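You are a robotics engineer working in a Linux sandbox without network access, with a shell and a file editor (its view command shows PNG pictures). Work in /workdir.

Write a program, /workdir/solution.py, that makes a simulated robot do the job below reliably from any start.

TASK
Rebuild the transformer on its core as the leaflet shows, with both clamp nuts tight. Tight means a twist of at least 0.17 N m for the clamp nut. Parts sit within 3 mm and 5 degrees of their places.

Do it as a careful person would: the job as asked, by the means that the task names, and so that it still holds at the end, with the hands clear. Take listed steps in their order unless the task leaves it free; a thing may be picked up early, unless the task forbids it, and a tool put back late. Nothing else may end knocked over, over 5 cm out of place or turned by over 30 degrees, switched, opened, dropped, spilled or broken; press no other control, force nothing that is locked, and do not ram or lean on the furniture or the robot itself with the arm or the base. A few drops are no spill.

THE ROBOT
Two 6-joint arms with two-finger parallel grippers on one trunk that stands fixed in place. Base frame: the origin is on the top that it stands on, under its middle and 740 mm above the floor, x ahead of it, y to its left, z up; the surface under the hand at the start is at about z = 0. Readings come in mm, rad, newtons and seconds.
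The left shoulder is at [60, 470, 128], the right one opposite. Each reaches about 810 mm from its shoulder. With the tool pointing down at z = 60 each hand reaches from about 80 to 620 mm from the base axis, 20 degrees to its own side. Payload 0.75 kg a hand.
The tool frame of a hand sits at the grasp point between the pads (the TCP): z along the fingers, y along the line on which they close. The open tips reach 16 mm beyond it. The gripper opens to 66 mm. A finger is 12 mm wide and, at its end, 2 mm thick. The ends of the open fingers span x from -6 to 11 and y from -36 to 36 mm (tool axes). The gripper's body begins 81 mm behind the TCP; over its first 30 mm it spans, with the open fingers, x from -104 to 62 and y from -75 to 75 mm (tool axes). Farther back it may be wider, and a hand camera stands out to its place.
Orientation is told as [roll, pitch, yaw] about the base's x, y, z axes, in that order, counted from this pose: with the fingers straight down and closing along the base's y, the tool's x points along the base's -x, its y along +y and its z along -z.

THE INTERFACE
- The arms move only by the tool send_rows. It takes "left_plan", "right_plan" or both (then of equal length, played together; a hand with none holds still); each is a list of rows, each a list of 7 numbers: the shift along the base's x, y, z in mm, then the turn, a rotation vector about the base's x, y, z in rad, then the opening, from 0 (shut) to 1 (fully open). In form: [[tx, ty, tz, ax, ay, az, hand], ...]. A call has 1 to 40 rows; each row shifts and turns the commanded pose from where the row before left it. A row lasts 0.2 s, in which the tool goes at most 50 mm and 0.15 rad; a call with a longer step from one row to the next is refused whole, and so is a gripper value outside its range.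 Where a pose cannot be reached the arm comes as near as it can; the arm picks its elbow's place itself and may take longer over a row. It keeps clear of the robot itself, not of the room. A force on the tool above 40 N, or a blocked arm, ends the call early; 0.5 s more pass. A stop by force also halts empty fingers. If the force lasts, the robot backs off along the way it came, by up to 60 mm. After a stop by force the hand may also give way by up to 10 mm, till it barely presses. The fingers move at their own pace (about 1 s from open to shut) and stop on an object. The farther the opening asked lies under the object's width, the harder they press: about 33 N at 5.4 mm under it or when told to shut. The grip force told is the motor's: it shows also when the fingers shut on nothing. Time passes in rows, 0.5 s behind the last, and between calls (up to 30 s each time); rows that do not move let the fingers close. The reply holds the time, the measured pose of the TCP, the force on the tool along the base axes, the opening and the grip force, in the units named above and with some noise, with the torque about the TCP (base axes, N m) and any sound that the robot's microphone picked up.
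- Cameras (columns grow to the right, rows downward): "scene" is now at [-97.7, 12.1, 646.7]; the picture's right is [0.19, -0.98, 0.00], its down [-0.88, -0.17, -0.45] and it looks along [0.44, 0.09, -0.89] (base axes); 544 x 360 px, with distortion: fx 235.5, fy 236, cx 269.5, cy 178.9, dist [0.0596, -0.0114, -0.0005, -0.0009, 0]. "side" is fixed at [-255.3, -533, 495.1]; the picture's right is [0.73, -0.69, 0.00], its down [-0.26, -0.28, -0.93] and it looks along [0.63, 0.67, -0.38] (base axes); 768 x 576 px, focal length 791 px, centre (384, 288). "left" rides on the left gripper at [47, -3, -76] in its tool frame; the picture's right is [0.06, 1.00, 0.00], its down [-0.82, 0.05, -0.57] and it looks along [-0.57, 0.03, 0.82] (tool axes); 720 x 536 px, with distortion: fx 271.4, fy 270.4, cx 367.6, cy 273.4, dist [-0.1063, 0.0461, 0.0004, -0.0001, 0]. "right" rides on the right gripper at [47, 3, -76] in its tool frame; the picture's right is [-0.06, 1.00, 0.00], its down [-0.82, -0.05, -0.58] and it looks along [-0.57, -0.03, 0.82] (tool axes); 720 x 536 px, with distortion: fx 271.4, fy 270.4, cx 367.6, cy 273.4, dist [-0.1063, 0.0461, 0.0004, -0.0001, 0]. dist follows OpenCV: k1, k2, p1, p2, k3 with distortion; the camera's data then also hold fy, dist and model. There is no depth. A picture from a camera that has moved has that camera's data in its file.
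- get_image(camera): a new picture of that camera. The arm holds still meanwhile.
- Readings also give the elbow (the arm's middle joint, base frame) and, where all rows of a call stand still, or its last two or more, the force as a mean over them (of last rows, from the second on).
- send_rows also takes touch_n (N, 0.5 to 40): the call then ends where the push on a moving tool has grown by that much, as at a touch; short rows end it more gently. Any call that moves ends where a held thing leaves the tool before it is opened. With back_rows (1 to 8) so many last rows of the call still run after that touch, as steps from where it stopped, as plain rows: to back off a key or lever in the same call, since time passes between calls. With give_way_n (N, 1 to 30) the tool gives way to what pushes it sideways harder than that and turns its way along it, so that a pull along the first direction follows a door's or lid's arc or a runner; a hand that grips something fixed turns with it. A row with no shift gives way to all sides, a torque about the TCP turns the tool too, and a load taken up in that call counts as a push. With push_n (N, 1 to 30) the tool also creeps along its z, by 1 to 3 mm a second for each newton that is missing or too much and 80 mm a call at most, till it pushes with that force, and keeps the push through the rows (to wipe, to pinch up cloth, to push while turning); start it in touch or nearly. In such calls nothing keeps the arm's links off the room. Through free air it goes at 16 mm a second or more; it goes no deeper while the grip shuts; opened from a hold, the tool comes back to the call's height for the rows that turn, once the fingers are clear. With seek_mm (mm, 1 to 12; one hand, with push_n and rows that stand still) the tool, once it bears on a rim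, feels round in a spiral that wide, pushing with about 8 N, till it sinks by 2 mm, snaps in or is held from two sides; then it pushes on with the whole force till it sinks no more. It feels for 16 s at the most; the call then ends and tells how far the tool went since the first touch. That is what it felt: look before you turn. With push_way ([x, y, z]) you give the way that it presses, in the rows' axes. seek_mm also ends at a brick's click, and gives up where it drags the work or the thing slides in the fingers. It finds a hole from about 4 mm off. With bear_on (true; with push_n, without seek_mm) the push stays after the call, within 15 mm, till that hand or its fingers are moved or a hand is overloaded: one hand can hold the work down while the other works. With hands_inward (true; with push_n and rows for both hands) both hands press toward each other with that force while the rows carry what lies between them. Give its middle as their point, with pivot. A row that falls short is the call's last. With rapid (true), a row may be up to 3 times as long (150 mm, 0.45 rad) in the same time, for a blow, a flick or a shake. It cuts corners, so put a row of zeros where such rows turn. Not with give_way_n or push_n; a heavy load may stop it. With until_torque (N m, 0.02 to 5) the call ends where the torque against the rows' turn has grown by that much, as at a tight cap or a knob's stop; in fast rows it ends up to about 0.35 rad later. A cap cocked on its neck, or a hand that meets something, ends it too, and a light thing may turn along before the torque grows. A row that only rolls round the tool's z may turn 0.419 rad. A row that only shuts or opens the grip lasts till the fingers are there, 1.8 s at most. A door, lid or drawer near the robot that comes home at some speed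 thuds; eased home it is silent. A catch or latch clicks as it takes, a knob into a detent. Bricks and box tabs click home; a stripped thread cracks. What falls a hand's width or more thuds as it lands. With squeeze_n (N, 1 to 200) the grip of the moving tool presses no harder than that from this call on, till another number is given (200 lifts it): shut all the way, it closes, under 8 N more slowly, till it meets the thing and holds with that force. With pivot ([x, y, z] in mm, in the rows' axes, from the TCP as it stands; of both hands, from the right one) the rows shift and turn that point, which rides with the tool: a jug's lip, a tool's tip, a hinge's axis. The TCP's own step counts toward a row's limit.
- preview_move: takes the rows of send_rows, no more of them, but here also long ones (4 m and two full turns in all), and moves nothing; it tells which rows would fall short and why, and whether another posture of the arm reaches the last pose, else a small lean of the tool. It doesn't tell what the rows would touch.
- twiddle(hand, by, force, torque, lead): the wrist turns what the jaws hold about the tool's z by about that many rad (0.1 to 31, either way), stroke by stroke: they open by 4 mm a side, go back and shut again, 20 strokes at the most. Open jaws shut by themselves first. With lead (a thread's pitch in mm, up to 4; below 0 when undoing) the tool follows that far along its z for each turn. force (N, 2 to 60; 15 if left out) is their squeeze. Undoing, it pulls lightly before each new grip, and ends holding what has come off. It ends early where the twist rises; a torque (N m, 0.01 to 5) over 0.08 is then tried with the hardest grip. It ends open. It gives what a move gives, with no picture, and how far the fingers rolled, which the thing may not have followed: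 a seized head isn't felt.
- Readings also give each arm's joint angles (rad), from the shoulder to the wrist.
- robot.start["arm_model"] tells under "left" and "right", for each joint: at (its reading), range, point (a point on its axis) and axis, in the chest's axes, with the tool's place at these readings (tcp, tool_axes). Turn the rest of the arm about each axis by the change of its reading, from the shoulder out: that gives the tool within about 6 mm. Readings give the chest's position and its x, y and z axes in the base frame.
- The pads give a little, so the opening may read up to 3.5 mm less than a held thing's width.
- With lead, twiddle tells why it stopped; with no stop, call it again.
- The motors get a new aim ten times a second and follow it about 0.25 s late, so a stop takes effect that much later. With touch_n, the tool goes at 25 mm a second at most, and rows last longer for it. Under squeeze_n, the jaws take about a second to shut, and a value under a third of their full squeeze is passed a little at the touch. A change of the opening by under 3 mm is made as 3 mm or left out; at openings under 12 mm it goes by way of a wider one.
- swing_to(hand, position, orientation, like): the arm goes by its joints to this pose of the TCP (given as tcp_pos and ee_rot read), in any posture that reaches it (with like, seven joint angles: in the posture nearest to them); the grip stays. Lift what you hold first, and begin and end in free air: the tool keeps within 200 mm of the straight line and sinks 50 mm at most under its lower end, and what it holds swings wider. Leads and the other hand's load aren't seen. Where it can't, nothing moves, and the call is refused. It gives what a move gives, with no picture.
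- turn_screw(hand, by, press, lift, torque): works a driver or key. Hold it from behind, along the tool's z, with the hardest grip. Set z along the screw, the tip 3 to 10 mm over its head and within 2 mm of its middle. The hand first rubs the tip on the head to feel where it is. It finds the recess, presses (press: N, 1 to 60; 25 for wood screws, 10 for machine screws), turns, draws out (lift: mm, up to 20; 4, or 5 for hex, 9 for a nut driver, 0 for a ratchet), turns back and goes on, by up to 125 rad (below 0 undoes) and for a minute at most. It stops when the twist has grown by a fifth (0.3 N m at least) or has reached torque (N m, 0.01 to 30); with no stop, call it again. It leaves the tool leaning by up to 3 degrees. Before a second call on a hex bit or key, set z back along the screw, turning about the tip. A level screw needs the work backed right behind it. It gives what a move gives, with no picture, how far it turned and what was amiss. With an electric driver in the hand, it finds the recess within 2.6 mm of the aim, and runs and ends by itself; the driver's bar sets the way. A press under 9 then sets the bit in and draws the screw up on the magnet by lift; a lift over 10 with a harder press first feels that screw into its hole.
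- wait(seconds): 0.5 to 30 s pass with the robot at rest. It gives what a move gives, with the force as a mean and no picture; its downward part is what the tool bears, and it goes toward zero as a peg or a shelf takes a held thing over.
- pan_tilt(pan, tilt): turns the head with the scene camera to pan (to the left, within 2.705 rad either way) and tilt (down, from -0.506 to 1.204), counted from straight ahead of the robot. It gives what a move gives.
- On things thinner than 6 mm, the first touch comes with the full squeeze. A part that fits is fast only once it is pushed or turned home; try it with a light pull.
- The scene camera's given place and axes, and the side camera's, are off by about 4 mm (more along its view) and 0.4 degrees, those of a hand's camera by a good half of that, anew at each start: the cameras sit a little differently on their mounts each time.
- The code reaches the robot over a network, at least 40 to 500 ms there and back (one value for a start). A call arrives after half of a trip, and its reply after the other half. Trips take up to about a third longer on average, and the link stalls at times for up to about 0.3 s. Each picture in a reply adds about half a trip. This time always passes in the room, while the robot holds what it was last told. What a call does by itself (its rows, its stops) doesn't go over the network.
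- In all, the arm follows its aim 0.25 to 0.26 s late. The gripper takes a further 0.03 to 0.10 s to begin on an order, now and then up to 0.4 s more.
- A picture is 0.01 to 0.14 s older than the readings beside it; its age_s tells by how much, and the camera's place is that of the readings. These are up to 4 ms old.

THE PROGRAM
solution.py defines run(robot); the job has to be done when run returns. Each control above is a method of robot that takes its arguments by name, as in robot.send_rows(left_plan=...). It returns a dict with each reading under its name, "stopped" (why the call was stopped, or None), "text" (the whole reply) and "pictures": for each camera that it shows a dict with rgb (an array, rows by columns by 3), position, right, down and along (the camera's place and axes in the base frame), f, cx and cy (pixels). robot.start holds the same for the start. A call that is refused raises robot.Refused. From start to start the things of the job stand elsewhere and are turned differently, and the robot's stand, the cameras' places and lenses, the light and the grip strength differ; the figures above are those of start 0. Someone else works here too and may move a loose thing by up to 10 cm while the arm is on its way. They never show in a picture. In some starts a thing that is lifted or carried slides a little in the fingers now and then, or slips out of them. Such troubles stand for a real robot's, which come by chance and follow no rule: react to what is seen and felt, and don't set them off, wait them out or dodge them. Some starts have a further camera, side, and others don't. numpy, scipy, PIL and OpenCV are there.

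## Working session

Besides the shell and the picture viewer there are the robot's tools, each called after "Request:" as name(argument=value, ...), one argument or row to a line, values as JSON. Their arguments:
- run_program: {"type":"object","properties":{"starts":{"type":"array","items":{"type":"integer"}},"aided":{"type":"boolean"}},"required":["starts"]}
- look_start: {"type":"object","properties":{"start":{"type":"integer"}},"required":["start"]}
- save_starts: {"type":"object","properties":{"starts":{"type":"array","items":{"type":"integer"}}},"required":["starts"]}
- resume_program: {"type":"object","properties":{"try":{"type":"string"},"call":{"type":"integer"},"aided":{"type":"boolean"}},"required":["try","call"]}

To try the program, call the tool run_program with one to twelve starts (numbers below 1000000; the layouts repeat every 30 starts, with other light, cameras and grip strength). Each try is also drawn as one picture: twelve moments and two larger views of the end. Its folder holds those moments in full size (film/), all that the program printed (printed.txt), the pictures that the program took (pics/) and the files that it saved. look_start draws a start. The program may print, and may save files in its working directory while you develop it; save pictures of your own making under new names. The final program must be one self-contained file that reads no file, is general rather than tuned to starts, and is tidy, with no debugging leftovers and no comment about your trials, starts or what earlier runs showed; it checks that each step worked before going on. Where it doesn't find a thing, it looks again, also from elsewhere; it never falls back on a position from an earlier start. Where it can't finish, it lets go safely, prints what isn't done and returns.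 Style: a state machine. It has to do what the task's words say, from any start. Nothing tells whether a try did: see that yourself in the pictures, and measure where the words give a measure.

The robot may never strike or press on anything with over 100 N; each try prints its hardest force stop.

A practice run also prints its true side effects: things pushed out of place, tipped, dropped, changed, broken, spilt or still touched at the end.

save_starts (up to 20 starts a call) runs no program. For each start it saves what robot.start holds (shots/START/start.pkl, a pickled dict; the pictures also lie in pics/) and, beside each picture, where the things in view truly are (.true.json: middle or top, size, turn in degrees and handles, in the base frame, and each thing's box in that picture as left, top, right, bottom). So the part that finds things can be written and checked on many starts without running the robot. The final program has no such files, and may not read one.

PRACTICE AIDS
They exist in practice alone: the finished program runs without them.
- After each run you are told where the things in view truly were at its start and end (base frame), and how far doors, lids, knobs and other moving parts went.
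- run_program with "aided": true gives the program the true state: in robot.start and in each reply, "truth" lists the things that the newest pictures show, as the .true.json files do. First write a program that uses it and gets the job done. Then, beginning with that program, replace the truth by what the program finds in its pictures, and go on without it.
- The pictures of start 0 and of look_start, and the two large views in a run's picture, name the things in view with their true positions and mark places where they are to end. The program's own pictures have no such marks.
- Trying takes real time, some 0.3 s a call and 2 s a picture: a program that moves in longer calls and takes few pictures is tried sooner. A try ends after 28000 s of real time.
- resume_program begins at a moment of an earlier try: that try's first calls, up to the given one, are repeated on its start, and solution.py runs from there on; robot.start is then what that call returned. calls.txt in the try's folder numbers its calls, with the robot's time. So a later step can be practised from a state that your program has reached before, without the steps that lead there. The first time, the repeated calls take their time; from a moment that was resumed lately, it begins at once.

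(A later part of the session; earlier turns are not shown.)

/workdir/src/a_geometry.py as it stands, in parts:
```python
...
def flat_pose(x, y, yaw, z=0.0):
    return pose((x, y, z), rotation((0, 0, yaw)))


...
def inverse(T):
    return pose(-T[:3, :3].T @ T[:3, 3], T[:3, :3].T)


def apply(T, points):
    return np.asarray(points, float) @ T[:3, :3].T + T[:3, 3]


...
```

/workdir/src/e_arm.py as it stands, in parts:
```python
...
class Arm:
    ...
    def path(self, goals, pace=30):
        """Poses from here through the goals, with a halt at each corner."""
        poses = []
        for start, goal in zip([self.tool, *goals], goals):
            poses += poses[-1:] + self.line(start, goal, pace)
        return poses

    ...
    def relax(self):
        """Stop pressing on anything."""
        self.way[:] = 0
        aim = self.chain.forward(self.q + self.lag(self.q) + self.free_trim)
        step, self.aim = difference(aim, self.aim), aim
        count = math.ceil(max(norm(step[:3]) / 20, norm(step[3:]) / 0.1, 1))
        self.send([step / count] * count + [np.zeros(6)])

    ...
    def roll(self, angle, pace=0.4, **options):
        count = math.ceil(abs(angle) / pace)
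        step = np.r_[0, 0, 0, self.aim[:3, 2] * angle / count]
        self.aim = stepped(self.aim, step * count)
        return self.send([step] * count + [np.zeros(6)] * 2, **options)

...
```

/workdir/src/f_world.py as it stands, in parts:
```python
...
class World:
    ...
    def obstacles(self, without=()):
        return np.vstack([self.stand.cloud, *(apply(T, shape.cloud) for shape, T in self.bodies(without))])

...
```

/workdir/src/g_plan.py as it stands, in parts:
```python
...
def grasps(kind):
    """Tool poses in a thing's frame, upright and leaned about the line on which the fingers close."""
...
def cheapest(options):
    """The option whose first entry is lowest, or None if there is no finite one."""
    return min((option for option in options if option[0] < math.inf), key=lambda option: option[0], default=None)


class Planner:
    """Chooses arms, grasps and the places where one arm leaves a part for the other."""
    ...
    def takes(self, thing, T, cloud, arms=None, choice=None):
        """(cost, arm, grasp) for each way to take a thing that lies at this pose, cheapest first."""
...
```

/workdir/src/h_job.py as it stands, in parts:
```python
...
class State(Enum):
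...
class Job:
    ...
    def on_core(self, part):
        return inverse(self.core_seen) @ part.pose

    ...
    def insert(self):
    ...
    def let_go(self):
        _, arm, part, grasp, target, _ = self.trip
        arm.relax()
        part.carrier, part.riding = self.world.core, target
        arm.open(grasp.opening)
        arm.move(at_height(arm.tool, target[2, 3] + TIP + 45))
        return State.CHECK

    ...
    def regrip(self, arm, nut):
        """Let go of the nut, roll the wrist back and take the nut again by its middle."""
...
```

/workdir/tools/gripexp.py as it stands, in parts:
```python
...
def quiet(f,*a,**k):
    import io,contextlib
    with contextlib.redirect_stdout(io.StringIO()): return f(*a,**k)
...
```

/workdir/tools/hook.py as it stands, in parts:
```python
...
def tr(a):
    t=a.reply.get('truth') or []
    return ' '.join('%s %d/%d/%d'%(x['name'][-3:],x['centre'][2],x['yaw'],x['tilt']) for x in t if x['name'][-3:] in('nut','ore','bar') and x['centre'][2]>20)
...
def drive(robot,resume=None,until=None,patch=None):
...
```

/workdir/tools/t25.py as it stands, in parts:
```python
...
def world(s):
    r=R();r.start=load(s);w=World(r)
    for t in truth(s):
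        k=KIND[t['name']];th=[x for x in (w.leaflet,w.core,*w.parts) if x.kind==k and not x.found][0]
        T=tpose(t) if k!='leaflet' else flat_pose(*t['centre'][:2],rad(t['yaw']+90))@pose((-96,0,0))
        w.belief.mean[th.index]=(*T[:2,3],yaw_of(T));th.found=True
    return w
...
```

View /workdir/view/scan.png

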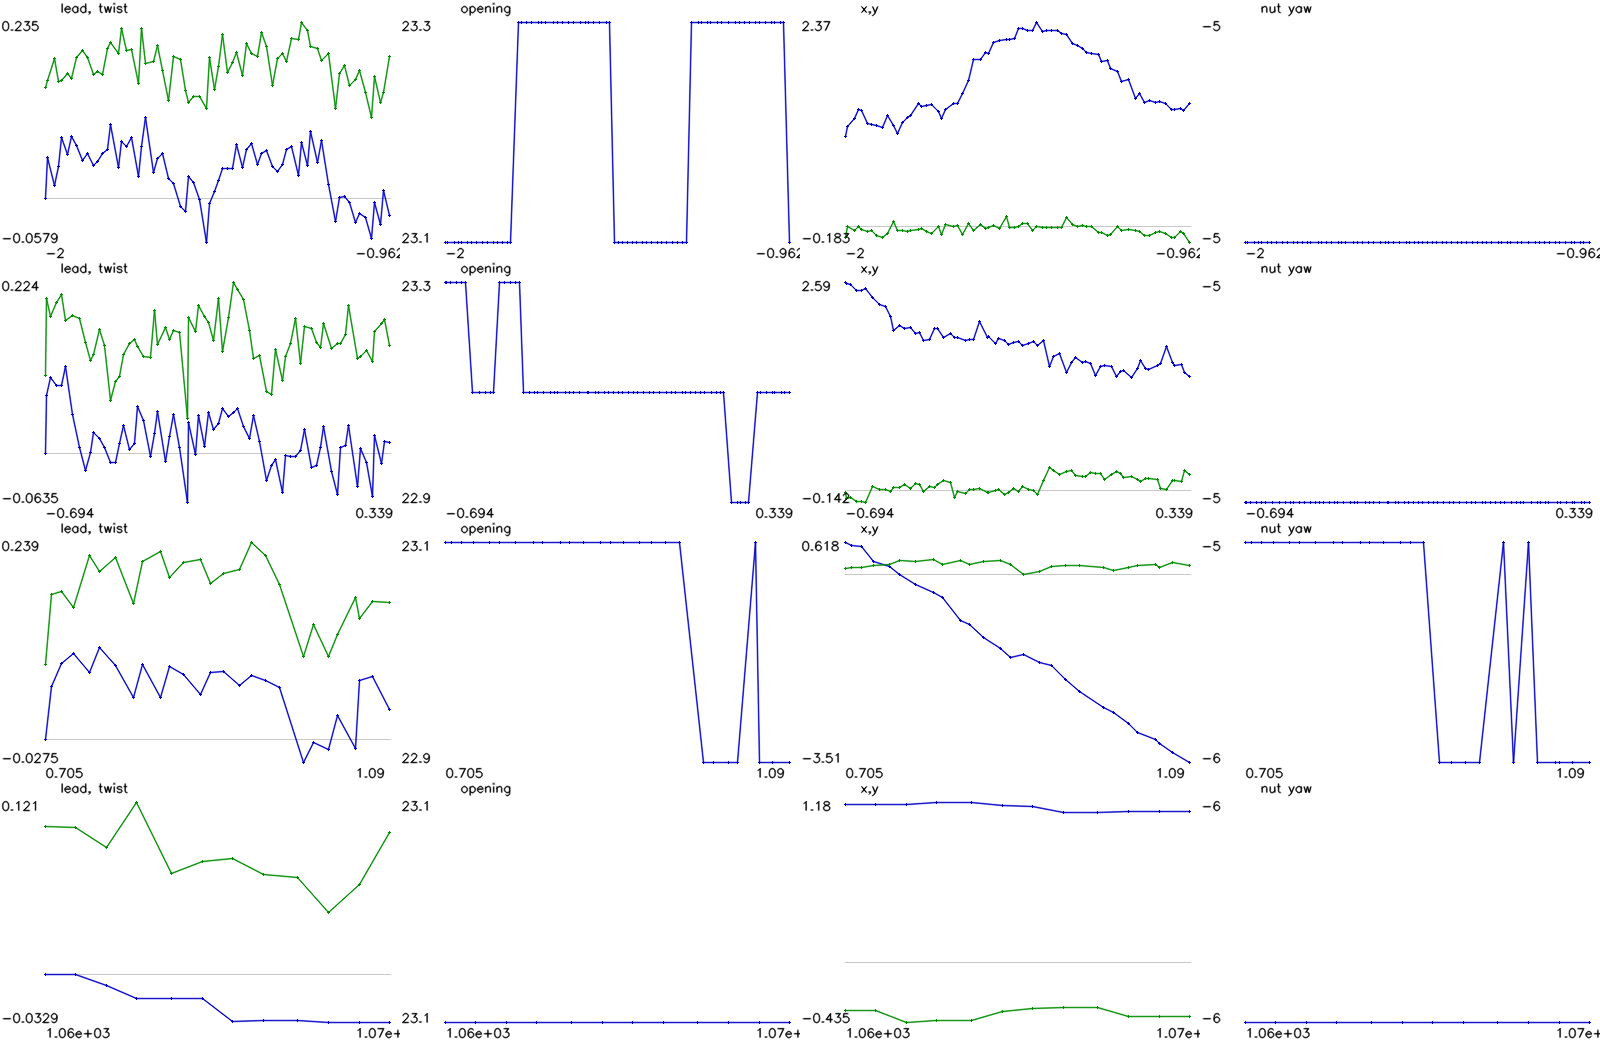

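```bash
cd /workdir && cat src/b_shapes.py | sed -n 60,195p; ls runs/023_start23/ | grep ck; ls runs/019_start23 | grep ck
```

```text
        clouds = [self.corners(), self.edges[::2, :3]]
        for planes, _, corners in self.solids:
            low, high = corners.min(0), corners.max(0)
            step = 2 * self.spacing + 1
            axes = [np.linspace(a, b, int((b - a) / step) + 2) for a, b in zip(low, high)]
            points = np.stack(np.meshgrid(*axes), -1).reshape(-1, 3)
            heights = points @ planes[:, :3].T + planes[:, 3]
            height, face = heights.max(1), planes[heights.argmax(1), :3]
            keep = (height < 0.01) & (height > -step / 1.5) & (face[:, 2] > -0.9)
            clouds.append((points - height[:, None] * face)[keep])
        return np.vstack(clouds)

    def clearance(self, T, cloud):
        """The distance, up to 40 mm, from this shape at a pose to the nearest point of a cloud."""
        local = apply(inverse(T), cloud[abs(cloud[:, :2] - T[:2, 3]).max(1) < 220])
        gaps = [40.0]
        for planes, _, corners in self.solids:
            near = local[((local > corners.min(0) - 40) & (local < corners.max(0) + 40)).all(1)]
            gaps.append((near @ planes[:, :3].T + planes[:, 3]).max(1).min(initial=40))
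        return min(gaps)


def cast(bodies, origin, rays):
    """Distance, material and face normal that each ray meets first among posed shapes."""
    depth = np.full(len(rays), np.inf)
    material = np.full(len(rays), TABLE)
    normal = np.zeros((len(rays), 3))
    for shape, T in bodies:
        start, ways = apply(inverse(T), origin), rays @ T[:3, :3]
        for planes, kind, _ in shape.solids:
            slope = ways @ planes[:, :3].T
            reach = -(planes[:, :3] @ start + planes[:, 3]) / np.where(slope == 0, 1e-12, slope)
            entries = np.where(slope < 0, reach, -np.inf)
            entry, leave = entries.max(1), np.where(slope < 0, np.inf, reach).min(1)
            hit = np.flatnonzero((entry < leave) & (entry > 0) & (entry < depth))
            depth[hit], material[hit] = entry[hit], kind
            normal[hit] = planes[entries[hit].argmax(1), :3] @ T[:3, :3].T
    return depth, material, normal


def finger_shape(opening):
    """Both fingers in the tool frame."""
    blade = [(7, 0, 17), (-4, 0, 17), (7, 2, 17), (-4, 2, 17),
             (23, 6, -45), (-28, 7, -50), (21, 23, -43), (-26, 23, -50)]
    root = [(x, y, z) for x, z in ((27, -46), (29, -54), (16, -64), (0, -81), (-31, -81), (-31, -52), (18, -42))
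            for y in (6, 29)]
    shape = Shape()
    for side in (1, -1):
        for points in (blade, root):
            shape.hull((np.array(points, float) + (0, opening / 2, 0)) * (1, side, 1), FINGER)
    return shape


@lru_cache(maxsize=None)
def hand_shape(opening):
    """The fingers, their rail, the wrist and the brackets of the cameras."""
    shape = finger_shape(opening)
    for outline, z0, z1 in ((rectangle(-34, 34, -72, 72), -115, -75), (rectangle(-42, 36, -36, 36), -225, -110),
                            (rectangle(30, 64, -18, 18), -100, -64), (rectangle(-106, -30, -26, 26), -150, -96)):
        shape.prism(outline, z0, z1, FINGER, edges=False)
    return shape


def finger_edges():
    """Those edges of the wide open fingers that stand out in the hand's camera."""
    shape = Shape(1.5)
    for side in (1, -1):
        corners = np.array([(6.15, 33.38, 17.73), (-2.23, 33.38, 17.73), (6.15, 41.21, 17.73),
                            (-28, 40.82, -50), (20, 56, -38), (20, 40.82, -38)]) * (1, side, 1)
        near, far, outer, far_root, outer_root, _ = corners
        shape.hull(corners, BLACK)
        facing = (0.7, 0, -0.7)
        for a, b, share in ((far, far_root, 0.7), (outer, outer_root, 0.55), (near, far, 1)):
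            shape.line(a, a + share * (b - a), facing, facing, mark=1)
    return shape


def core_shape():
    shape = Shape().prism(rectangle(-88, 88, -42, 42), 0, 6, PLATE).prism(rectangle(-48, 48, -16, 16), 6, 22, IRON)
    for x0, x1 in ((-48, -32), (-16, 16), (32, 48)):
        shape.prism(rectangle(x0, x1, -16, 16), 22, LEG_TOP, IRON)
    for x in (-STUD_X, STUD_X):
        shape.prism(circle(x, 0, 2.9), 6, STUD_TOP - 1.2, STEEL)
        shape.prism(circle(x, 0, 1.9), STUD_TOP - 1.2, STUD_TOP, STEEL)
    return shape


def winding_shape(material):
    corner = [(25 + 6 * math.cos(a), 23 + 6 * math.sin(a)) for a in np.linspace(0, math.pi / 2, 5)]
    end = [(17, -29), *((x, -y) for x, y in corner[::-1]), *corner, (17, 29)]
    shape = Shape()
    for side in (1, -1):
        shape.prism(side * np.array(end), 0, 19, material)
        shape.prism(side * np.array(rectangle(-17, 17, 17, 29)), 0, 19, material)
    return shape


def block_shape(length, width, height, material):
    outline = rectangle(-length / 2, length / 2, -width / 2, width / 2)
    return Shape(1.5).prism(outline, 0, height, material)


def nut_shape():
    """A knurled wheel on a narrower collar."""
    shape = Shape(1.5).prism(circle(0, 0, 12.33, 36), 4, 14, BLACK).hole(0, 0, 14, 3.3)
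    return shape.prism(circle(0, 0, 7.5, 16), 0, 4, BLACK, edges=False)


def leaflet_shape():
    """The leaflet on its stand; the origin is in the middle of its lower edge, x points behind it."""
    return Shape(4).hull([(x, y, z) for x, z in ((0, 0), (135, 265), (192, 0)) for y in (-210, 210)], STEEL)


def stand_shape(shoulders):
    """The feet of the arms and the head's pole."""
    shape = Shape(4).prism(circle(0, 0, 52, 12), 0, 80, FINGER, edges=False)
    shape.hull([(*p, z) for x, z in ((0, 80), (-107, 420)) for p in circle(x, 0, 26, 8)], FINGER)
    for x, y, _ in shoulders:
        shape.prism(circle(x, y, 122, 12), 0, 25, FINGER, edges=False)
        shape.prism(circle(x, y, 85, 12), 25, 140, FINGER, edges=False)
    return shape


LEG_TOP, STUD_X, STUD_TOP = 70, 68, 106
SHAPES = {
    "leaflet": leaflet_shape(),
    "core": core_shape(),
    "bare winding": winding_shape(COPPER),
    "taped winding": winding_shape(TAPE),
    "shunt": block_shape(14, 40, 9, IRON),
    "yoke": block_shape(96, 32, 16, IRON),
    "clamp bar": block_shape(160, 24, 10, STEEL).hole(-STUD_X, 0, 9.5, 4).hole(STUD_X, 0, 9.5, 4),
    "nut": nut_shape(),
}


ck396_RUN_NUT.pkl
ck457_TIGHTEN.pkl
ck517_CHECK.pkl
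ck518_TAKE.pkl
ck527_RUN_NUT.pkl
ck527_TIGHTEN.pkl
ck599_CHECK.pkl
ck600_TAKE.pkl
ck609_RUN_NUT.pkl
ck609_TIGHTEN.pkl
ck647_CHECK.pkl
ck648_TAKE.pkl
ck658_RUN_NUT.pkl
ck658_TIGHTEN.pkl
ck714_CHECK.pkl
ck715_FINISH.pkl
ck279_ALIGN.pkl
ck299_INSERT.pkl
ck303_RUN_NUT.pkl
ck374_CHECK.pkl
ck375_TAKE.pkl
ck385_ALIGN.pkl
ck392_INSERT.pkl
ck396_RUN_NUT.pkl
ck471_TIGHTEN.pkl
ck502_CHECK.pkl
ck503_TAKE.pkl
ck513_RUN_NUT.pkl
ck528_TIGHTEN.pkl
ck551_CHECK.pkl
ck552_FINISH.pkl
```

```bash
cd /workdir && grep -E "^==|roll|nut on core|holds" runs/023_start23/printed.txt | sed -E 's/\[ *[0-9.]+ +[-0-9.]+ +([0-9.]+) *\] F/z\1 F/' | cut -c1-170 | sed -n 18,110p
```

```text
    roll [-5.59]  at -2.80 z117.6 F [-2  5 -2] tw -0.02 lead 0.000 ore 53/104/0 bar 92/-77/0 nut 105/111/0 nut 105/-94/0 op 40.1 
    nut on core [68.15  0.1  97.54]
    roll [0.85]  at -1.95 z117.8 F [ 0 -2  2] tw 0.02 lead 0.003 ore 53/104/0 bar 92/-77/0 nut 105/62/0 nut 105/-94/0 op 23.3 
== TIGHTEN call 457 237s 
    roll [-0.85]  at -2.79 z117.6 F [ 0  2 -1] tw 0.00 lead 0.007 ore 53/104/0 bar 92/-77/0 nut 105/62/0 nut 105/-94/0 op 40.3 
    nut on core [68.16  0.09 97.44]
    roll [0.12]  at -2.68 z118. F [-2  3  0] tw 0.06 lead 0.003 ore 53/104/0 bar 92/-77/0 nut 105/56/0 nut 105/-94/0 op 23.3 
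    roll [0.3]  at -2.39 z118. F [-2  4  0] tw 0.02 lead 0.005 ore 53/104/0 bar 92/-77/0 nut 105/40/0 nut 105/-94/0 op 23.3 
    roll [0.3]  at -2.08 z118.1 F [-1  2  0] tw 0.07 lead 0.000 ore 53/104/0 bar 92/-77/0 nut 105/23/0 nut 105/-94/0 op 23.3 
    roll [0.3]  at -1.79 z117.9 F [-2  5  0] tw 0.05 lead 0.006 ore 53/104/0 bar 92/-77/0 nut 105/6/0 nut 105/-94/0 op 23.5 
    roll [0.3]  at -1.48 z117.9 F [ 2 -4  1] tw 0.01 lead 0.005 ore 53/104/0 bar 92/-77/0 nut 105/-12/0 nut 105/-94/0 op 23.5 
    roll [0.3]  at -1.18 z117.9 F [ 2 -4  1] tw 0.03 lead 0.001 ore 53/104/0 bar 92/-77/0 nut 105/-29/0 nut 105/-94/0 op 23.5 
    roll [0.3]  at -0.89 z117.9 F [ 2 -4  2] tw 0.01 lead 0.005 ore 53/104/0 bar 92/-77/0 nut 105/-46/0 nut 105/-94/0 op 23.3 
    roll [0.3]  at -0.58 z117.8 F [-2  3  0] tw -0.00 lead 0.002 ore 53/104/0 bar 92/-77/0 nut 105/-63/0 nut 105/-94/0 op 23.3 
    roll [0.3]  at -0.28 z117.8 F [0 0 0] tw -0.02 lead 0.000 ore 53/104/0 bar 92/-77/0 nut 105/-80/0 nut 105/-94/0 op 23.3 
    roll [0.3]  at 0.02 z117.9 F [-2  6  0] tw 0.05 lead 0.002 ore 53/104/0 bar 92/-77/0 nut 105/-96/0 nut 105/-94/0 op 23.3 
    roll [0.3]  at 0.32 z118. F [0 0 1] tw 0.08 lead 0.000 ore 53/104/0 bar 92/-77/0 nut 104/-113/0 nut 105/-94/0 op 23.3 
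    roll [0.3]  at 0.62 z118. F [-3  6  0] tw 0.03 lead 0.000 ore 53/104/0 bar 92/-77/0 nut 104/-130/0 nut 105/-94/0 op 23.3 
    roll [0.3]  at 0.92 z118.1 F [ 1 -4  2] tw 0.02 lead 0.003 ore 53/104/0 bar 92/-77/0 nut 104/-147/0 nut 105/-94/0 op 23.3 
    roll [0.3]  at 1.22 z118. F [ 1 -2  1] tw 0.04 lead 0.001 ore 53/104/0 bar 92/-77/0 nut 104/-164/0 nut 105/-94/0 op 23.3 
    roll [0.3]  at 1.52 z118. F [ 2 -4  2] tw 0.04 lead 0.001 ore 53/104/0 bar 92/-77/0 nut 104/179/0 nut 105/-94/0 op 23.5 
    roll [0.3]  at 1.82 z118. F [-1  2 -1] tw 0.06 lead 0.002 ore 53/104/0 bar 92/-77/0 nut 104/162/0 nut 105/-94/0 op 23.5 
    roll [0.3]  at 2.12 z118.3 F [-2  7 -1] tw 0.05 lead 0.000 ore 53/104/0 bar 92/-77/0 nut 104/144/0 nut 105/-94/0 op 23.3 
    roll [0.3]  at 2.42 z118.3 F [-1  4  0] tw 0.04 lead 0.001 ore 53/104/0 bar 92/-77/0 nut 104/127/0 nut 105/-94/0 op 23.3 
    roll [0.3]  at 2.72 z118.3 F [-1  1  0] tw 0.06 lead 0.001 ore 53/104/0 bar 92/-77/0 nut 104/110/0 nut 105/-94/0 op 23.3 
    roll [0.3]  at 3.02 z118.2 F [ 2 -4  2] tw 0.06 lead 0.003 ore 53/104/0 bar 92/-77/0 nut 104/94/0 nut 105/-94/0 op 23.3 
the nut holds 0.04 N m
    roll [-5.82]  at -2.80 z118. F [-3  8 -2] tw -0.01 lead 0.004 ore 53/104/0 bar 92/-77/0 nut 104/94/0 nut 105/-94/0 op 40.3 
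    nut on core [68.09  0.09 96.71]
    roll [0.12]  at -2.69 z118. F [ 0 -1  0] tw 0.10 lead 0.009 ore 53/104/0 bar 92/-77/0 nut 104/88/0 nut 105/-94/0 op 23.3 
    roll [0.3]  at -2.39 z117.9 F [ 2 -5  1] tw 0.05 lead 0.007 ore 53/104/0 bar 92/-76/0 nut 104/71/0 nut 105/-94/0 op 23.3 
    roll [0.3]  at -2.09 z118. F [-2  5  0] tw -0.01 lead 0.004 ore 53/104/0 bar 92/-76/0 nut 104/54/0 nut 105/-94/0 op 23.3 
    roll [0.3]  at -1.79 z118. F [-1  2  0] tw 0.07 lead 0.005 ore 53/104/0 bar 92/-76/0 nut 104/37/0 nut 105/-94/0 op 23.5 
    roll [0.3]  at -1.49 z118. F [ 1  1 -1] tw 0.06 lead 0.007 ore 53/104/0 bar 92/-76/0 nut 104/20/0 nut 105/-94/0 op 23.5 
    roll [0.3]  at -1.19 z117.9 F [-1  3  0] tw 0.12 lead 0.009 ore 53/104/0 bar 92/-76/1 nut 104/10/0 nut 105/-94/0 op 23.3 
    roll [0.3]  at -0.90 z117.9 F [-3  4  0] tw 0.11 lead 0.013 ore 53/104/0 bar 92/-76/1 nut 104/5/0 nut 105/-94/0 op 23.3 
    roll [0.12]  at -0.77 z118.1 F [-3  6  1] tw 0.15 lead 0.013 ore 53/104/0 bar 92/-76/1 nut 104/2/0 nut 105/-94/0 op 23.3 
    roll [0.12]  at -0.66 z118.2 F [-3  6  2] tw 0.17 lead 0.018 ore 53/104/0 bar 92/-76/1 nut 104/1/0 nut 105/-94/0 op 23.1 
the nut holds 0.13 N m
    roll [-2.14]  at -2.80 z117.9 F [-1  3  0] tw 0.02 lead 0.002 ore 53/104/0 bar 92/-76/1 nut 104/1/0 nut 105/-94/0 op 39.9 
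    nut on core [68.13  0.22 96.44]
    roll [0.12]  at -2.70 z116.5 F [0 0 3] tw 0.08 lead 0.014 ore 53/104/0 bar 92/-76/1 nut 104/0/0 nut 105/-94/0 op 23.3 
    roll [0.3]  at -2.40 z116.4 F [-1  3  1] tw 0.20 lead 0.019 ore 53/104/0 bar 92/-76/1 nut 104/-3/0 nut 105/-94/0 op 23.3 
    roll [0.12]  at -2.28 z116.3 F [1 0 4] tw 0.13 lead 0.017 ore 53/104/0 bar 92/-76/1 nut 104/-4/0 nut 105/-94/0 op 23.3 
    roll [0.12]  at -2.16 z116.1 F [-1  1  2] tw 0.11 lead 0.013 ore 53/103/0 bar 92/-76/1 nut 104/-5/0 nut 105/-94/0 op 23.1 
the nut holds 0.11 N m
== CHECK call 517 341s 
== PLAN call 518 342s 
== TAKE call 518 342s ('right', 'nut', array([278., -83.]), 'lean 0', 'seat', '0.3')
== RUN_NUT call 527 354s 
== TIGHTEN call 527 354s 
    roll [-2.13]  at -2.79 z117.7 F [-3 -7 -1] tw -0.03 lead 0.009 ore 53/103/0 bar 92/-76/1 nut 104/-5/0 nut 105/-94/0 op 39.9 
    nut on core [-67.89   0.26  97.59]
    roll [0.12]  at -2.69 z118. F [-2 -3  1] tw 0.10 lead 0.008 ore 53/103/0 bar 92/-76/1 nut 104/-5/0 nut 105/-100/0 op 23.1 
    roll [0.3]  at -2.39 z118. F [-4 -5  1] tw 0.06 lead 0.009 ore 53/103/0 bar 92/-76/0 nut 104/-5/0 nut 105/-117/0 op 23.1 
    roll [0.3]  at -2.09 z118. F [-3 -4  0] tw 0.06 lead 0.009 ore 53/103/0 bar 92/-76/0 nut 104/-5/0 nut 105/-135/0 op 23.1 
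    roll [0.3]  at -1.79 z117.9 F [-4 -7  0] tw 0.08 lead 0.013 ore 53/103/0 bar 92/-76/0 nut 104/-5/0 nut 105/-152/0 op 23.1 
    roll [0.3]  at -1.49 z117.9 F [-2 -4  2] tw 0.10 lead 0.015 ore 53/103/0 bar 92/-76/0 nut 104/-5/0 nut 105/-169/0 op 23.1 
    roll [0.3]  at -1.19 z117.8 F [-3 -4  1] tw 0.09 lead 0.006 ore 53/104/0 bar 92/-76/0 nut 104/-5/0 nut 105/174/0 op 23.1 
    roll [0.3]  at -0.89 z117.8 F [-2 -5  1] tw 0.05 lead 0.008 ore 53/104/0 bar 92/-76/0 nut 104/-5/0 nut 105/157/0 op 23.1 
    roll [0.3]  at -0.58 z117.7 F [ 0 -1  2] tw 0.04 lead 0.004 ore 53/104/0 bar 92/-76/0 nut 104/-5/0 nut 105/140/0 op 23.1 
    roll [0.3]  at -0.29 z117.6 F [2 4 6] tw 0.07 lead 0.007 ore 53/104/0 bar 92/-76/0 nut 104/-5/0 nut 105/123/0 op 23.1 
    roll [0.3]  at 0.01 z117.5 F [1 3 6] tw 0.03 lead 0.011 ore 53/104/0 bar 92/-76/0 nut 104/-5/0 nut 105/107/0 op 23.1 
    roll [0.3]  at 0.31 z117.3 F [2 1 2] tw 0.08 lead 0.008 ore 53/104/0 bar 92/-76/0 nut 104/-5/0 nut 105/90/0 op 23.1 
    roll [0.3]  at 0.62 z117.2 F [0 2 2] tw 0.10 lead 0.002 ore 53/104/0 bar 92/-77/0 nut 104/-5/0 nut 105/74/0 op 23.1 
    roll [0.3]  at 0.91 z117.1 F [0 2 3] tw 0.10 lead 0.010 ore 53/104/0 bar 92/-77/0 nut 104/-5/0 nut 104/57/0 op 23.1 
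    roll [0.3]  at 1.22 z117.2 F [1 2 6] tw 0.10 lead 0.003 ore 53/104/0 bar 92/-77/0 nut 104/-5/0 nut 104/40/0 op 23.1 
    roll [0.3]  at 1.51 z117.1 F [-3 -3  3] tw 0.12 lead 0.014 ore 53/104/0 bar 92/-77/0 nut 104/-5/0 nut 104/23/0 op 23.1 
    roll [0.3]  at 1.81 z117.2 F [-3 -5  1] tw 0.15 lead 0.013 ore 53/104/0 bar 92/-77/0 nut 104/-5/0 nut 104/6/0 op 23.1 
    roll [0.12]  at 1.92 z117.1 F [-4 -6  0] tw 0.15 lead 0.015 ore 53/104/0 bar 92/-77/0 nut 104/-5/0 nut 104/0/0 op 23.1 
    roll [0.12]  at 2.05 z117.2 F [-5 -8  0] tw 0.12 lead 0.013 ore 53/104/0 bar 92/-77/0 nut 104/-5/0 nut 104/-7/0 op 23.1 
    roll [0.12]  at 2.17 z117.2 F [-4 -6  0] tw 0.11 lead 0.012 ore 53/104/0 bar 92/-77/0 nut 104/-5/0 nut 104/-13/0 op 23.1 
    roll [0.12]  at 2.29 z117.2 F [-4 -5  0] tw 0.15 lead 0.014 ore 53/104/0 bar 92/-77/0 nut 104/-5/0 nut 104/-19/0 op 23.1 
    roll [0.12]  at 2.40 z117.2 F [-4 -8 -1] tw 0.15 lead 0.017 ore 53/104/0 bar 92/-77/0 nut 104/-5/0 nut 104/-22/0 op 23.1 
    roll [0.12]  at 2.52 z117.3 F [-4 -7 -3] tw 0.13 lead 0.018 ore 53/104/0 bar 92/-77/0 nut 104/-5/0 nut 104/-27/0 op 23.1 
    roll [0.12]  at 2.65 z117.5 F [-4 -6  0] tw 0.13 lead 0.011 ore 53/104/0 bar 92/-77/0 nut 104/-5/0 nut 104/-32/0 op 23.3 
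    roll [0.12]  at 2.76 z117.5 F [-3 -5 -1] tw 0.19 lead 0.018 ore 53/104/0 bar 92/-77/0 nut 104/-5/0 nut 104/-38/0 op 23.3 
    roll [0.12]  at 2.88 z117.6 F [-4 -8 -2] tw 0.15 lead 0.017 ore 53/104/0 bar 92/-77/0 nut 104/-5/0 nut 104/-42/0 op 23.3 
the nut holds 0.14 N m
    roll [-5.69]  at -2.80 z116.3 F [-2 -5 -1] tw 0.00 lead 0.004 ore 53/104/0 bar 92/-77/0 nut 104/-5/0 nut 104/-42/0 op 40.3 
    nut on core [-67.83   0.13  96.98]
    roll [0.12]  at -2.70 z118. F [3 5 1] tw 0.16 lead 0.015 ore 53/104/0 bar 92/-77/0 nut 104/-5/0 nut 104/-42/0 op 23.1 
    roll [0.12]  at -2.58 z118.3 F [2 1 0] tw 0.13 lead 0.016 ore 53/103/0 bar 92/-77/0 nut 104/-5/0 nut 104/-43/0 op 23.1 
    roll [0.12]  at -2.46 z118.2 F [3 5 1] tw 0.15 lead 0.020 ore 53/103/0 bar 92/-77/0 nut 104/-5/0 nut 104/-46/0 op 23.1 
    roll [0.12]  at -2.35 z118.4 F [3 7 0] tw 0.20 lead 0.021 ore 53/103/0 bar 92/-77/0 nut 104/-5/0 nut 104/-47/0 op 23.3 
    roll [0.12]  at -2.22 z118.3 F [4 8 0] tw 0.15 lead 0.015 ore 53/103/0 bar 92/-77/0 nut 104/-5/0 nut 104/-48/0 op 23.3 
    roll [0.12]  at -2.10 z118.4 F [2 6 0] tw 0.12 lead 0.020 ore 53/103/0 bar 92/-77/0 nut 104/-5/0 nut 104/-48/0 op 23.3 
    roll [0.12]  at -1.99 z118.4 F [3 6 1] tw 0.16 lead 0.025 ore 53/103/0 bar 92/-77/0 nut 104/-5/0 nut 104/-49/0 op 23.1 
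    roll [0.12]  at -1.87 z118.3 F [5 7 1] tw 0.17 lead 0.027 ore 53/103/0 bar 92/-77/0 nut 104/-5/0 nut 104/-50/0 op 23.1 
    roll [0.12]  at -1.75 z118.5 F [ 4  7 -1] tw 0.14 lead 0.021 ore 53/103/0 bar 92/-77/0 nut 104/-5/0 nut 104/-51/0 op 23.3 
    roll [0.12]  at -1.63 z118.4 F [4 8 0] tw 0.11 lead 0.020 ore 53/103/0 bar 92/-77/0 nut 104/-5/0 nut 104/-52/0 op 23.3 
    roll [0.12]  at -1.50 z118.7 F [ 7 10  0] tw 0.15 lead 0.018 ore 53/103/0 bar 92/-77/0 nut 104/-5/0 nut 104/-52/0 op 23.3 
the nut holds 0.15 N m
```

```bash
cd /workdir && cat > solution.py <<'E'
import sys; sys.path.insert(0,'/workdir/tools')
from gripexp import *
def drift(j,arm): return apply(inverse(arm.tool),apply(j.core_seen,(j.trip.seat.x,0,104)))
def run_nut(self):
    _, arm, nut, _, _, seat = self.trip
    first=not hasattr(self,'flag');self.flag=1
    self.nut_height = self.on_core(nut)[2, 3]
    if not first: self.regrip(arm,nut)
    for _ in range(14):
        left = (self.nut_height - seat.z - 0.2) * 2 * math.pi / PITCH if first else 99
        room, start = ROLL_LIMIT - arm.rolled, arm.rolled
        stopped = min(room, left) > 0.1 and arm.roll(min(room, left), until_torque=0.12)
        self.nut_height -= (arm.rolled - start) * PITCH / (2 * math.pi)
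        if stopped or left < room:
            if first:
                self.planner.last=nut
                return self.let_go()
            return State.TIGHTEN
        self.regrip(arm, nut)
def tighten(self):
    _, arm, nut, _, _, seat = self.trip
    levels=[0.15,0.17,0.19,0.21,0.23,0.25,0.27];fresh=False
    for k in range(30):
        if not fresh: quiet(self.regrip,arm,nut);x0=drift(self,arm)[0];print('  regrip x %.1f h %.2f'%(x0,self.nut_height))
        else: arm.relax()
        pace=(0.06,0.12,0.35)[k%3]
        s=quiet(arm.roll,0.35,pace=pace,until_torque=levels[0])
        x=drift(self,arm)[0]
        print('  pace',pace,'level',levels[0],'STOP' if s else '','at %.2f x %.1f tw %.2f'%(arm.rolled,x,arm.twist),arm.opening,tr(arm).split('bar')[1],arm.reply['stopped'] or '',flush=True)
        if s: levels.pop(0)
        if not levels: break
        fresh=not s and abs(x-0.5)<2 and arm.rolled<ROLL_LIMIT-0.35
    nut.tight+=2;self.planner.last=nut
    return self.let_go()
def nut_trip(self):
    upright = [grasp for grasp in grasps("nut") if grasp.fitting]
    nuts = [p for p in self.world.parts if p.kind == "nut" and not p.tight and p is not self.last]
    return cheapest(Trip(cost, arm, nut, grasp, flat_pose(nut.seat.x, 0, 0, nut.seat.z), nut.seat) for nut in nuts
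                    for cost, arm, grasp in self.takes(nut, nut.pose, self.world.obstacles([nut]), None, upright))
Job.tighten=tighten;Job.run_nut=run_nut;Planner.nut_trip=nut_trip
def run(robot):
    drive(robot,resume='023_start23/ck396_RUN_NUT')
E
head -c 600 runs/023_start23/calls.txt; grep -n "^396\|^ *396" runs/023_start23/calls.txt | cut -c1-200
```

```text
1 4.7 s send_rows
2 6.7 s send_rows
3 6.9 s get_image
4 15.7 s send_rows
5 15.8 s get_image
6 20.1 s send_rows
7 20.2 s get_image
8 26.5 s send_rows
9 26.6 s get_image
10 30.8 s send_rows
11 30.9 s get_image
12 34.9 s send_rows
13 38.8 s send_rows
14 38.9 s get_image
15 43.0 s send_rows
16 43.2 s get_image
17 49.5 s send_rows
18 49.6 s get_image
19 53.5 s send_rows
20 53.6 s get_image
21 56.8 s send_rows
22 56.9 s get_image
23 58.9 s send_rows
24 59.0 s get_image
25 60.6 s send_rows
26 61.6 s send_rows
27 62.6 s send_rows
28 63.6 s send_rows
29 65.3 s send_rows
30 70.3 s send_rows
31 70.5 s ge396:396 545.6 s send_rows
```

Request:
resume_program(
  try="023_start23",
  call=396,
  aided=true,
)

```text
start 23: the program ran to its end; ended at 956 s after 292 calls; force stops 0; side effects: none; picture: runs/026_start23/film.png
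truly, at the start (base frame, mm): transformer core middle [264.0, -16.0, 53.0], turned 104.0 degrees; bare winding middle [302.0, 304.0, 10.0], turned -35.0 degrees; taped winding middle [390.0, -182.0, 10.0], turned -149.0 degrees; iron yoke middle [331.0, 158.0, 8.0], turned -136.0 degrees; clamp bar middle [421.0, 69.0, 5.0], turned -81.0 degrees; small iron shunt middle [420.0, -94.0, 5.0], turned 91.0 degrees; small iron shunt middle [304.0, -286.0, 5.0], turned -113.0 degrees; clamp nut middle [523.0, 214.0, 7.0], turned 136.0 degrees; clamp nut middle [283.0, -188.0, 7.0], turned -140.0 degrees; leaflet middle [625.0, -62.0, 133.0], turned -91.0 degrees
truly, at the end (base frame, mm): transformer core middle [263.0, -17.0, 53.0], turned 102.0 degrees; bare winding middle [263.0, -17.0, 33.0], turned -78.0 degrees; taped winding middle [263.0, -16.0, 61.0], turned -78.0 degrees; iron yoke middle [264.0, -18.0, 79.0], turned -78.0 degrees; clamp bar middle [264.0, -18.0, 92.0], turned -78.0 degrees; small iron shunt middle [258.0, 8.0, 47.0], turned 102.0 degrees; small iron shunt middle [268.0, -39.0, 47.0], turned -78.0 degrees; clamp nut middle [248.0, 50.0, 105.0], turned -85.0 degrees; clamp nut middle [277.0, -83.0, 104.0], turned 176.0 degrees; leaflet middle [625.0, -62.0, 133.0], turned -91.0 degrees
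77/0 nut 105/-84/0 nut 104/-173/0 
  pace 0.12 level 0.21  at -2.14 x -2.1 tw 0.14 23.1  92/-77/0 nut 105/-84/0 nut 104/-174/0 
  regrip x 1.4 h 96.66
  pace 0.35 level 0.21  at -2.46 x 2.2 tw 0.14 23.1  92/-77/0 nut 105/-84/0 nut 104/-174/0 
  pace 0.06 level 0.21  at -2.13 x 4.6 tw 0.19 23.3  92/-77/0 nut 105/-84/0 nut 104/-175/0 
  regrip x 0.5 h 96.74
  pace 0.12 level 0.21  at -2.46 x 1.0 tw 0.14 23.1  92/-77/0 nut 105/-84/0 nut 104/-175/0 
  pace 0.35 level 0.21  at -2.14 x 3.4 tw 0.14 23.3  92/-77/0 nut 105/-84/0 nut 104/-176/0 
  regrip x -0.1 h 96.71
  pace 0.06 level 0.21  at -2.47 x 0.7 tw 0.16 23.3  92/-77/0 nut 105/-84/0 nut 104/-176/0 
  pace 0.12 level 0.21  at -2.15 x 2.4 tw 0.16 23.3  92/-77/0 nut 105/-84/0 nut 104/-177/0 
  pace 0.35 level 0.21  at -1.82 x 4.9 tw 0.16 23.1  92/-77/0 nut 105/-84/0 nut 104/-177/0 
  regrip x -0.0 h 96.81
  pace 0.06 level 0.21  at -2.46 x -3.9 tw 0.12 22.9  92/-77/0 nut 105/-84/0 nut 104/-178/0 
  regrip x -0.0 h 96.77
  pace 0.12 level 0.21 STOP at -2.62 x -2.3 tw -0.15 23.1  92/-77/0 nut 105/-85/0 nut 104/-179/0 stopped in row 3 (right hand): the torque grew by the amount asked; the commanded pose is now the measured one
  regrip x 1.0 h 96.96
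  pace 0.35 level 0.23  at -2.46 x 1.1 tw 0.14 23.3  92/-77/0 nut 105/-85/0 nut 104/-179/0 
  pace 0.06 level 0.23  at -2.14 x -1.2 tw 0.18 23.3  92/-77/0 nut 105/-85/0 nut 104/-179/0 
  pace 0.12 level 0.23  at -1.81 x -5.3 tw 0.05 22.1  92/-77/0 nut 105/-85/0 nut 104/-179/0 
  regrip x 0.1 h 96.87
  pace 0.35 level 0.23  at -2.47 x -2.6 tw 0.20 23.1  92/-77/0 nut 105/-85/0 nut 104/180/0 
  regrip x 0.7 h 97.41
  pace 0.06 level 0.23  at -2.47 x -2.2 tw 0.19 23.1  92/-77/0 nut 105/-85/0 nut 104/179/0 
  regrip x 0.8 h 97.20
  pace 0.12 level 0.23  at -2.47 x -1.8 tw 0.18 23.1  92/-78/0 nut 105/-85/0 nut 104/177/0 
  regrip x 0.1 h 97.73
  pace 0.35 level 0.23  at -2.47 x -1.7 tw 0.18 23.1  92/-78/0 nut 105/-85/0 nut 104/177/0 
  regrip x 0.0 h 97.56
  pace 0.06 level 0.23  at -2.47 x -1.4 tw 0.18 23.1  92/-78/0 nut 105/-85/0 nut 104/176/0 
  pace 0.12 level 0.23  at -2.13 x -5.4 tw -0.02 21.2  92/-78/0 nut 105/-85/0 nut 104/176/0 
  regrip x 1.7 h 97.55
  pace 0.35 level 0.23  at -2.46 x -0.9 tw 0.19 23.1  92/-78/0 nut 105/-85/0 nut 104/176/0 
    move [280 -83 159] err [ 0.8  1.6 -0.7  0.1 -0.1  0.2] F [ 1  1 -4] 
== CHECK call 687 487s 
    v059 c688 core s0.43 n237 chi4 [-0.2 -1.1 -0.2 -0.2  0.  -0. ]
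CHECK: the core isn't where it was
== RECOVER call 688 488s
```

```bash
cd /workdir && grep -vE "^    (move|nudge|dip)" runs/026_start23/printed.txt | sed -E 's/\[ *[0-9.]+ +[-0-9.]+ +([0-9.]+) *\] F/z\1 F/; s/stopped in row ([0-9]+).*/row \1/' | cut -c1-150 | sed -n 18,112p
```

```text
    closed 23.1 23.0
    nut on core [ 68.16   0.08 100.23]
    roll [5.6]  at 2.79 z119.5 F [-5 10  0] tw 0.05 lead 0.006 ore 53/104/0 bar 92/-77/0 nut 107/30/0 nut 105/-94/0 op 23.1 
    roll [-5.59]  at -2.79 z119. F [ 0 -1 -2] tw 0.01 lead 0.005 ore 53/104/0 bar 92/-77/0 nut 107/30/0 nut 105/-94/0 op 40.1 
    v007 c435 core s0.83 n90 chi0 [ 0.   0.2 -0.1  0.   0.   0. ]
    v008 c435 nut s0.68 n76 chi0 [-0.1  0.1 -0.   0.   0.   0. ]
    closed 23.3 23.2
    nut on core [68.16  0.09 99.33]
    roll [5.6]  at 2.79 z121.2 F [ 1 -2 -1] tw -0.00 lead 0.008 ore 53/104/0 bar 92/-77/0 nut 106/69/0 nut 105/-94/0 op 23.3 
    roll [-5.59]  at -2.80 z117.5 F [0 4 0] tw -0.03 lead 0.005 ore 53/104/0 bar 92/-77/0 nut 106/69/0 nut 105/-94/0 op 40.3 
    v009 c445 core s0.84 n89 chi0 [-0.2 -0.  -0.  -0.   0.   0. ]
    v010 c445 nut s0.64 n76 chi0 [-0.1  0.1  0.2  0.   0.   0. ]
    closed 23.1 23.0
    nut on core [68.08  0.12 98.62]
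    roll [5.59]  at 2.79 z122.2 F [-2  4 -5] tw 0.01 lead 0.004 ore 53/104/0 bar 92/-77/0 nut 105/112/0 nut 105/-94/0 op 23.1 
    roll [-5.6]  at -2.80 z119.3 F [-1  1  1] tw -0.01 lead 0.004 ore 53/104/0 bar 92/-77/0 nut 105/112/0 nut 105/-94/0 op 40.1 
    v011 c458 core s0.83 n89 chi0 [-0.   0.3 -0.1  0.   0.   0. ]
    v012 c458 nut s0.63 n76 chi0 [-0.2  0.2 -0.3  0.   0.   0. ]
    closed 23.1 22.2
    nut on core [68.19  0.11 97.44]
    roll [3.41]  at 0.61 z119. F [-2  3  1] tw 0.03 lead 0.000 ore 53/104/0 bar 92/-77/0 nut 105/-84/0 nut 105/-94/0 op 23.3 
== CHECK call 469 116s 
    v013 c470 core s0.76 n174 chi0 [-0.4  0.1 -0.1  0.   0.  -0. ]
    v014 c470 nut s0.69 n66 chi0 [-0.2 -0.3 -0.1  0.   0.  -0. ]
nut: [-0.2  0.3 -0.1] mm, [ 0. -0. -0.] degrees from its seat
== PLAN call 470 118s 
== TAKE call 470 118s ('right', 'nut', array([278., -83.]), 'lean 0', 'seat', '0.3')
    v015 c473 core s0.86 n236 chi0 [-0.2 -0.4 -0.1 -0.   0.   0. ]
    v016 c473 nut s0.75 n66 chi0 [ 0.3  0.7  0.1  0.  -0.  -0. ]
    v017 c475 core s0.82 n203 chi0 [ 0.  -0.3 -0.1 -0.  -0.  -0. ]
    v018 c475 nut s0.72 n70 chi0 [ 0.1  0.2 -0.   0.1 -0.1  0. ]
    closed 23.1 22.5
== RUN_NUT call 480 130s 
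    roll [-2.13]  at -2.79 z118.2 F [-3 -5 -1] tw -0.03 lead 0.012 ore 53/104/0 bar 92/-77/0 nut 105/-84/0 nut 105/-94/0 op 39.9 
    v019 c484 core s0.78 n175 chi0 [-0.   0.1  0.1  0.   0.  -0. ]
    v020 c484 nut s0.76 n75 chi1 [-0.2  0.   2.   0.   0.   0. ]
    closed 23.1 22.7
    nut on core [-67.93   0.17  97.74]
    roll [5.6]  at 2.79 z117. F [-4 -7 -1] tw 0.02 lead 0.005 ore 53/104/0 bar 92/-77/0 nut 105/-84/0 nut 104/-53/0 op 23.1 
    roll [-5.58]  at -2.80 z116.3 F [-2 -2 -1] tw 0.01 lead 0.001 ore 53/104/0 bar 92/-77/0 nut 105/-84/0 nut 104/-52/0 op 40.1 
    v021 c490 core s0.78 n169 chi0 [-0.1 -0.2 -0.  -0.  -0.   0. ]
    v022 c490 nut s0.77 n76 chi0 [-0.1  0.1  0.1  0.   0.   0. ]
    closed 23.1 22.7
    nut on core [-67.86   0.11  96.98]
    roll [5.6] STOP at -0.81 z117.5 F [-1 -1  0] tw -0.11 lead 0.000 ore 53/104/0 bar 92/-77/0 nut 105/-84/0 nut 104/-150/0 op 23.1 
== TIGHTEN call 493 156s 
  regrip x -0.3 h 96.50
  pace 0.06 level 0.15 STOP at -2.48 x -0.7 tw -0.08 23.1  92/-76/0 nut 105/-84/0 nut 104/-161/0 row 7
  regrip x 0.4 h 96.66
  pace 0.12 level 0.17  at -2.45 x -0.6 tw 0.12 23.1  92/-76/0 nut 105/-84/0 nut 104/-163/0 
  pace 0.35 level 0.17 STOP at -2.34 x -4.5 tw -0.18 22.9  92/-76/0 nut 105/-84/0 nut 104/-166/0 row 2
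  regrip x 0.6 h 96.47
  pace 0.06 level 0.19  at -2.47 x 2.7 tw 0.10 23.1  92/-76/0 nut 105/-84/0 nut 104/-167/0 
  regrip x 0.2 h 96.56
  pace 0.12 level 0.19  at -2.47 x 0.5 tw 0.16 23.1  92/-76/0 nut 105/-84/0 nut 104/-168/0 
  pace 0.35 level 0.19 STOP at -2.32 x -3.0 tw -0.21 23.1  92/-77/0 nut 105/-84/0 nut 104/-170/0 row 3
  regrip x 0.7 h 96.78
  pace 0.06 level 0.21  at -2.46 x 1.5 tw 0.13 23.1  92/-77/0 nut 105/-84/0 nut 104/-171/0 
  pace 0.12 level 0.21  at -2.14 x 2.4 tw 0.08 23.3  92/-77/0 nut 105/-84/0 nut 104/-172/0 
  pace 0.35 level 0.21  at -1.82 x 4.1 tw 0.12 23.1  92/-77/0 nut 105/-84/0 nut 104/-172/0 
  regrip x -0.2 h 96.84
  pace 0.06 level 0.21  at -2.46 x -0.1 tw 0.12 23.1  92/-77/0 nut 105/-84/0 nut 104/-173/0 
  pace 0.12 level 0.21  at -2.14 x -2.1 tw 0.14 23.1  92/-77/0 nut 105/-84/0 nut 104/-174/0 
  regrip x 1.4 h 96.66
  pace 0.35 level 0.21  at -2.46 x 2.2 tw 0.14 23.1  92/-77/0 nut 105/-84/0 nut 104/-174/0 
  pace 0.06 level 0.21  at -2.13 x 4.6 tw 0.19 23.3  92/-77/0 nut 105/-84/0 nut 104/-175/0 
  regrip x 0.5 h 96.74
  pace 0.12 level 0.21  at -2.46 x 1.0 tw 0.14 23.1  92/-77/0 nut 105/-84/0 nut 104/-175/0 
  pace 0.35 level 0.21  at -2.14 x 3.4 tw 0.14 23.3  92/-77/0 nut 105/-84/0 nut 104/-176/0 
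  regrip x -0.1 h 96.71
  pace 0.06 level 0.21  at -2.47 x 0.7 tw 0.16 23.3  92/-77/0 nut 105/-84/0 nut 104/-176/0 
  pace 0.12 level 0.21  at -2.15 x 2.4 tw 0.16 23.3  92/-77/0 nut 105/-84/0 nut 104/-177/0 
  pace 0.35 level 0.21  at -1.82 x 4.9 tw 0.16 23.1  92/-77/0 nut 105/-84/0 nut 104/-177/0 
  regrip x -0.0 h 96.81
  pace 0.06 level 0.21  at -2.46 x -3.9 tw 0.12 22.9  92/-77/0 nut 105/-84/0 nut 104/-178/0 
  regrip x -0.0 h 96.77
  pace 0.12 level 0.21 STOP at -2.62 x -2.3 tw -0.15 23.1  92/-77/0 nut 105/-85/0 nut 104/-179/0 row 3
  regrip x 1.0 h 96.96
  pace 0.35 level 0.23  at -2.46 x 1.1 tw 0.14 23.3  92/-77/0 nut 105/-85/0 nut 104/-179/0 
  pace 0.06 level 0.23  at -2.14 x -1.2 tw 0.18 23.3  92/-77/0 nut 105/-85/0 nut 104/-179/0 
  pace 0.12 level 0.23  at -1.81 x -5.3 tw 0.05 22.1  92/-77/0 nut 105/-85/0 nut 104/-179/0 
  regrip x 0.1 h 96.87
  pace 0.35 level 0.23  at -2.47 x -2.6 tw 0.20 23.1  92/-77/0 nut 105/-85/0 nut 104/180/0 
  regrip x 0.7 h 97.41
  pace 0.06 level 0.23  at -2.47 x -2.2 tw 0.19 23.1  92/-77/0 nut 105/-85/0 nut 104/179/0 
  regrip x 0.8 h 97.20
  pace 0.12 level 0.23  at -2.47 x -1.8 tw 0.18 23.1  92/-78/0 nut 105/-85/0 nut 104/177/0 
  regrip x 0.1 h 97.73
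  pace 0.35 level 0.23  at -2.47 x -1.7 tw 0.18 23.1  92/-78/0 nut 105/-85/0 nut 104/177/0 
  regrip x 0.0 h 97.56
  pace 0.06 level 0.23  at -2.47 x -1.4 tw 0.18 23.1  92/-78/0 nut 105/-85/0 nut 104/176/0 
  pace 0.12 level 0.23  at -2.13 x -5.4 tw -0.02 21.2  92/-78/0 nut 105/-85/0 nut 104/176/0 
  regrip x 1.7 h 97.55
  pace 0.35 level 0.23  at -2.46 x -0.9 tw 0.19 23.1  92/-78/0 nut 105/-85/0 nut 104/176/0 
== CHECK call 687 487s 
```

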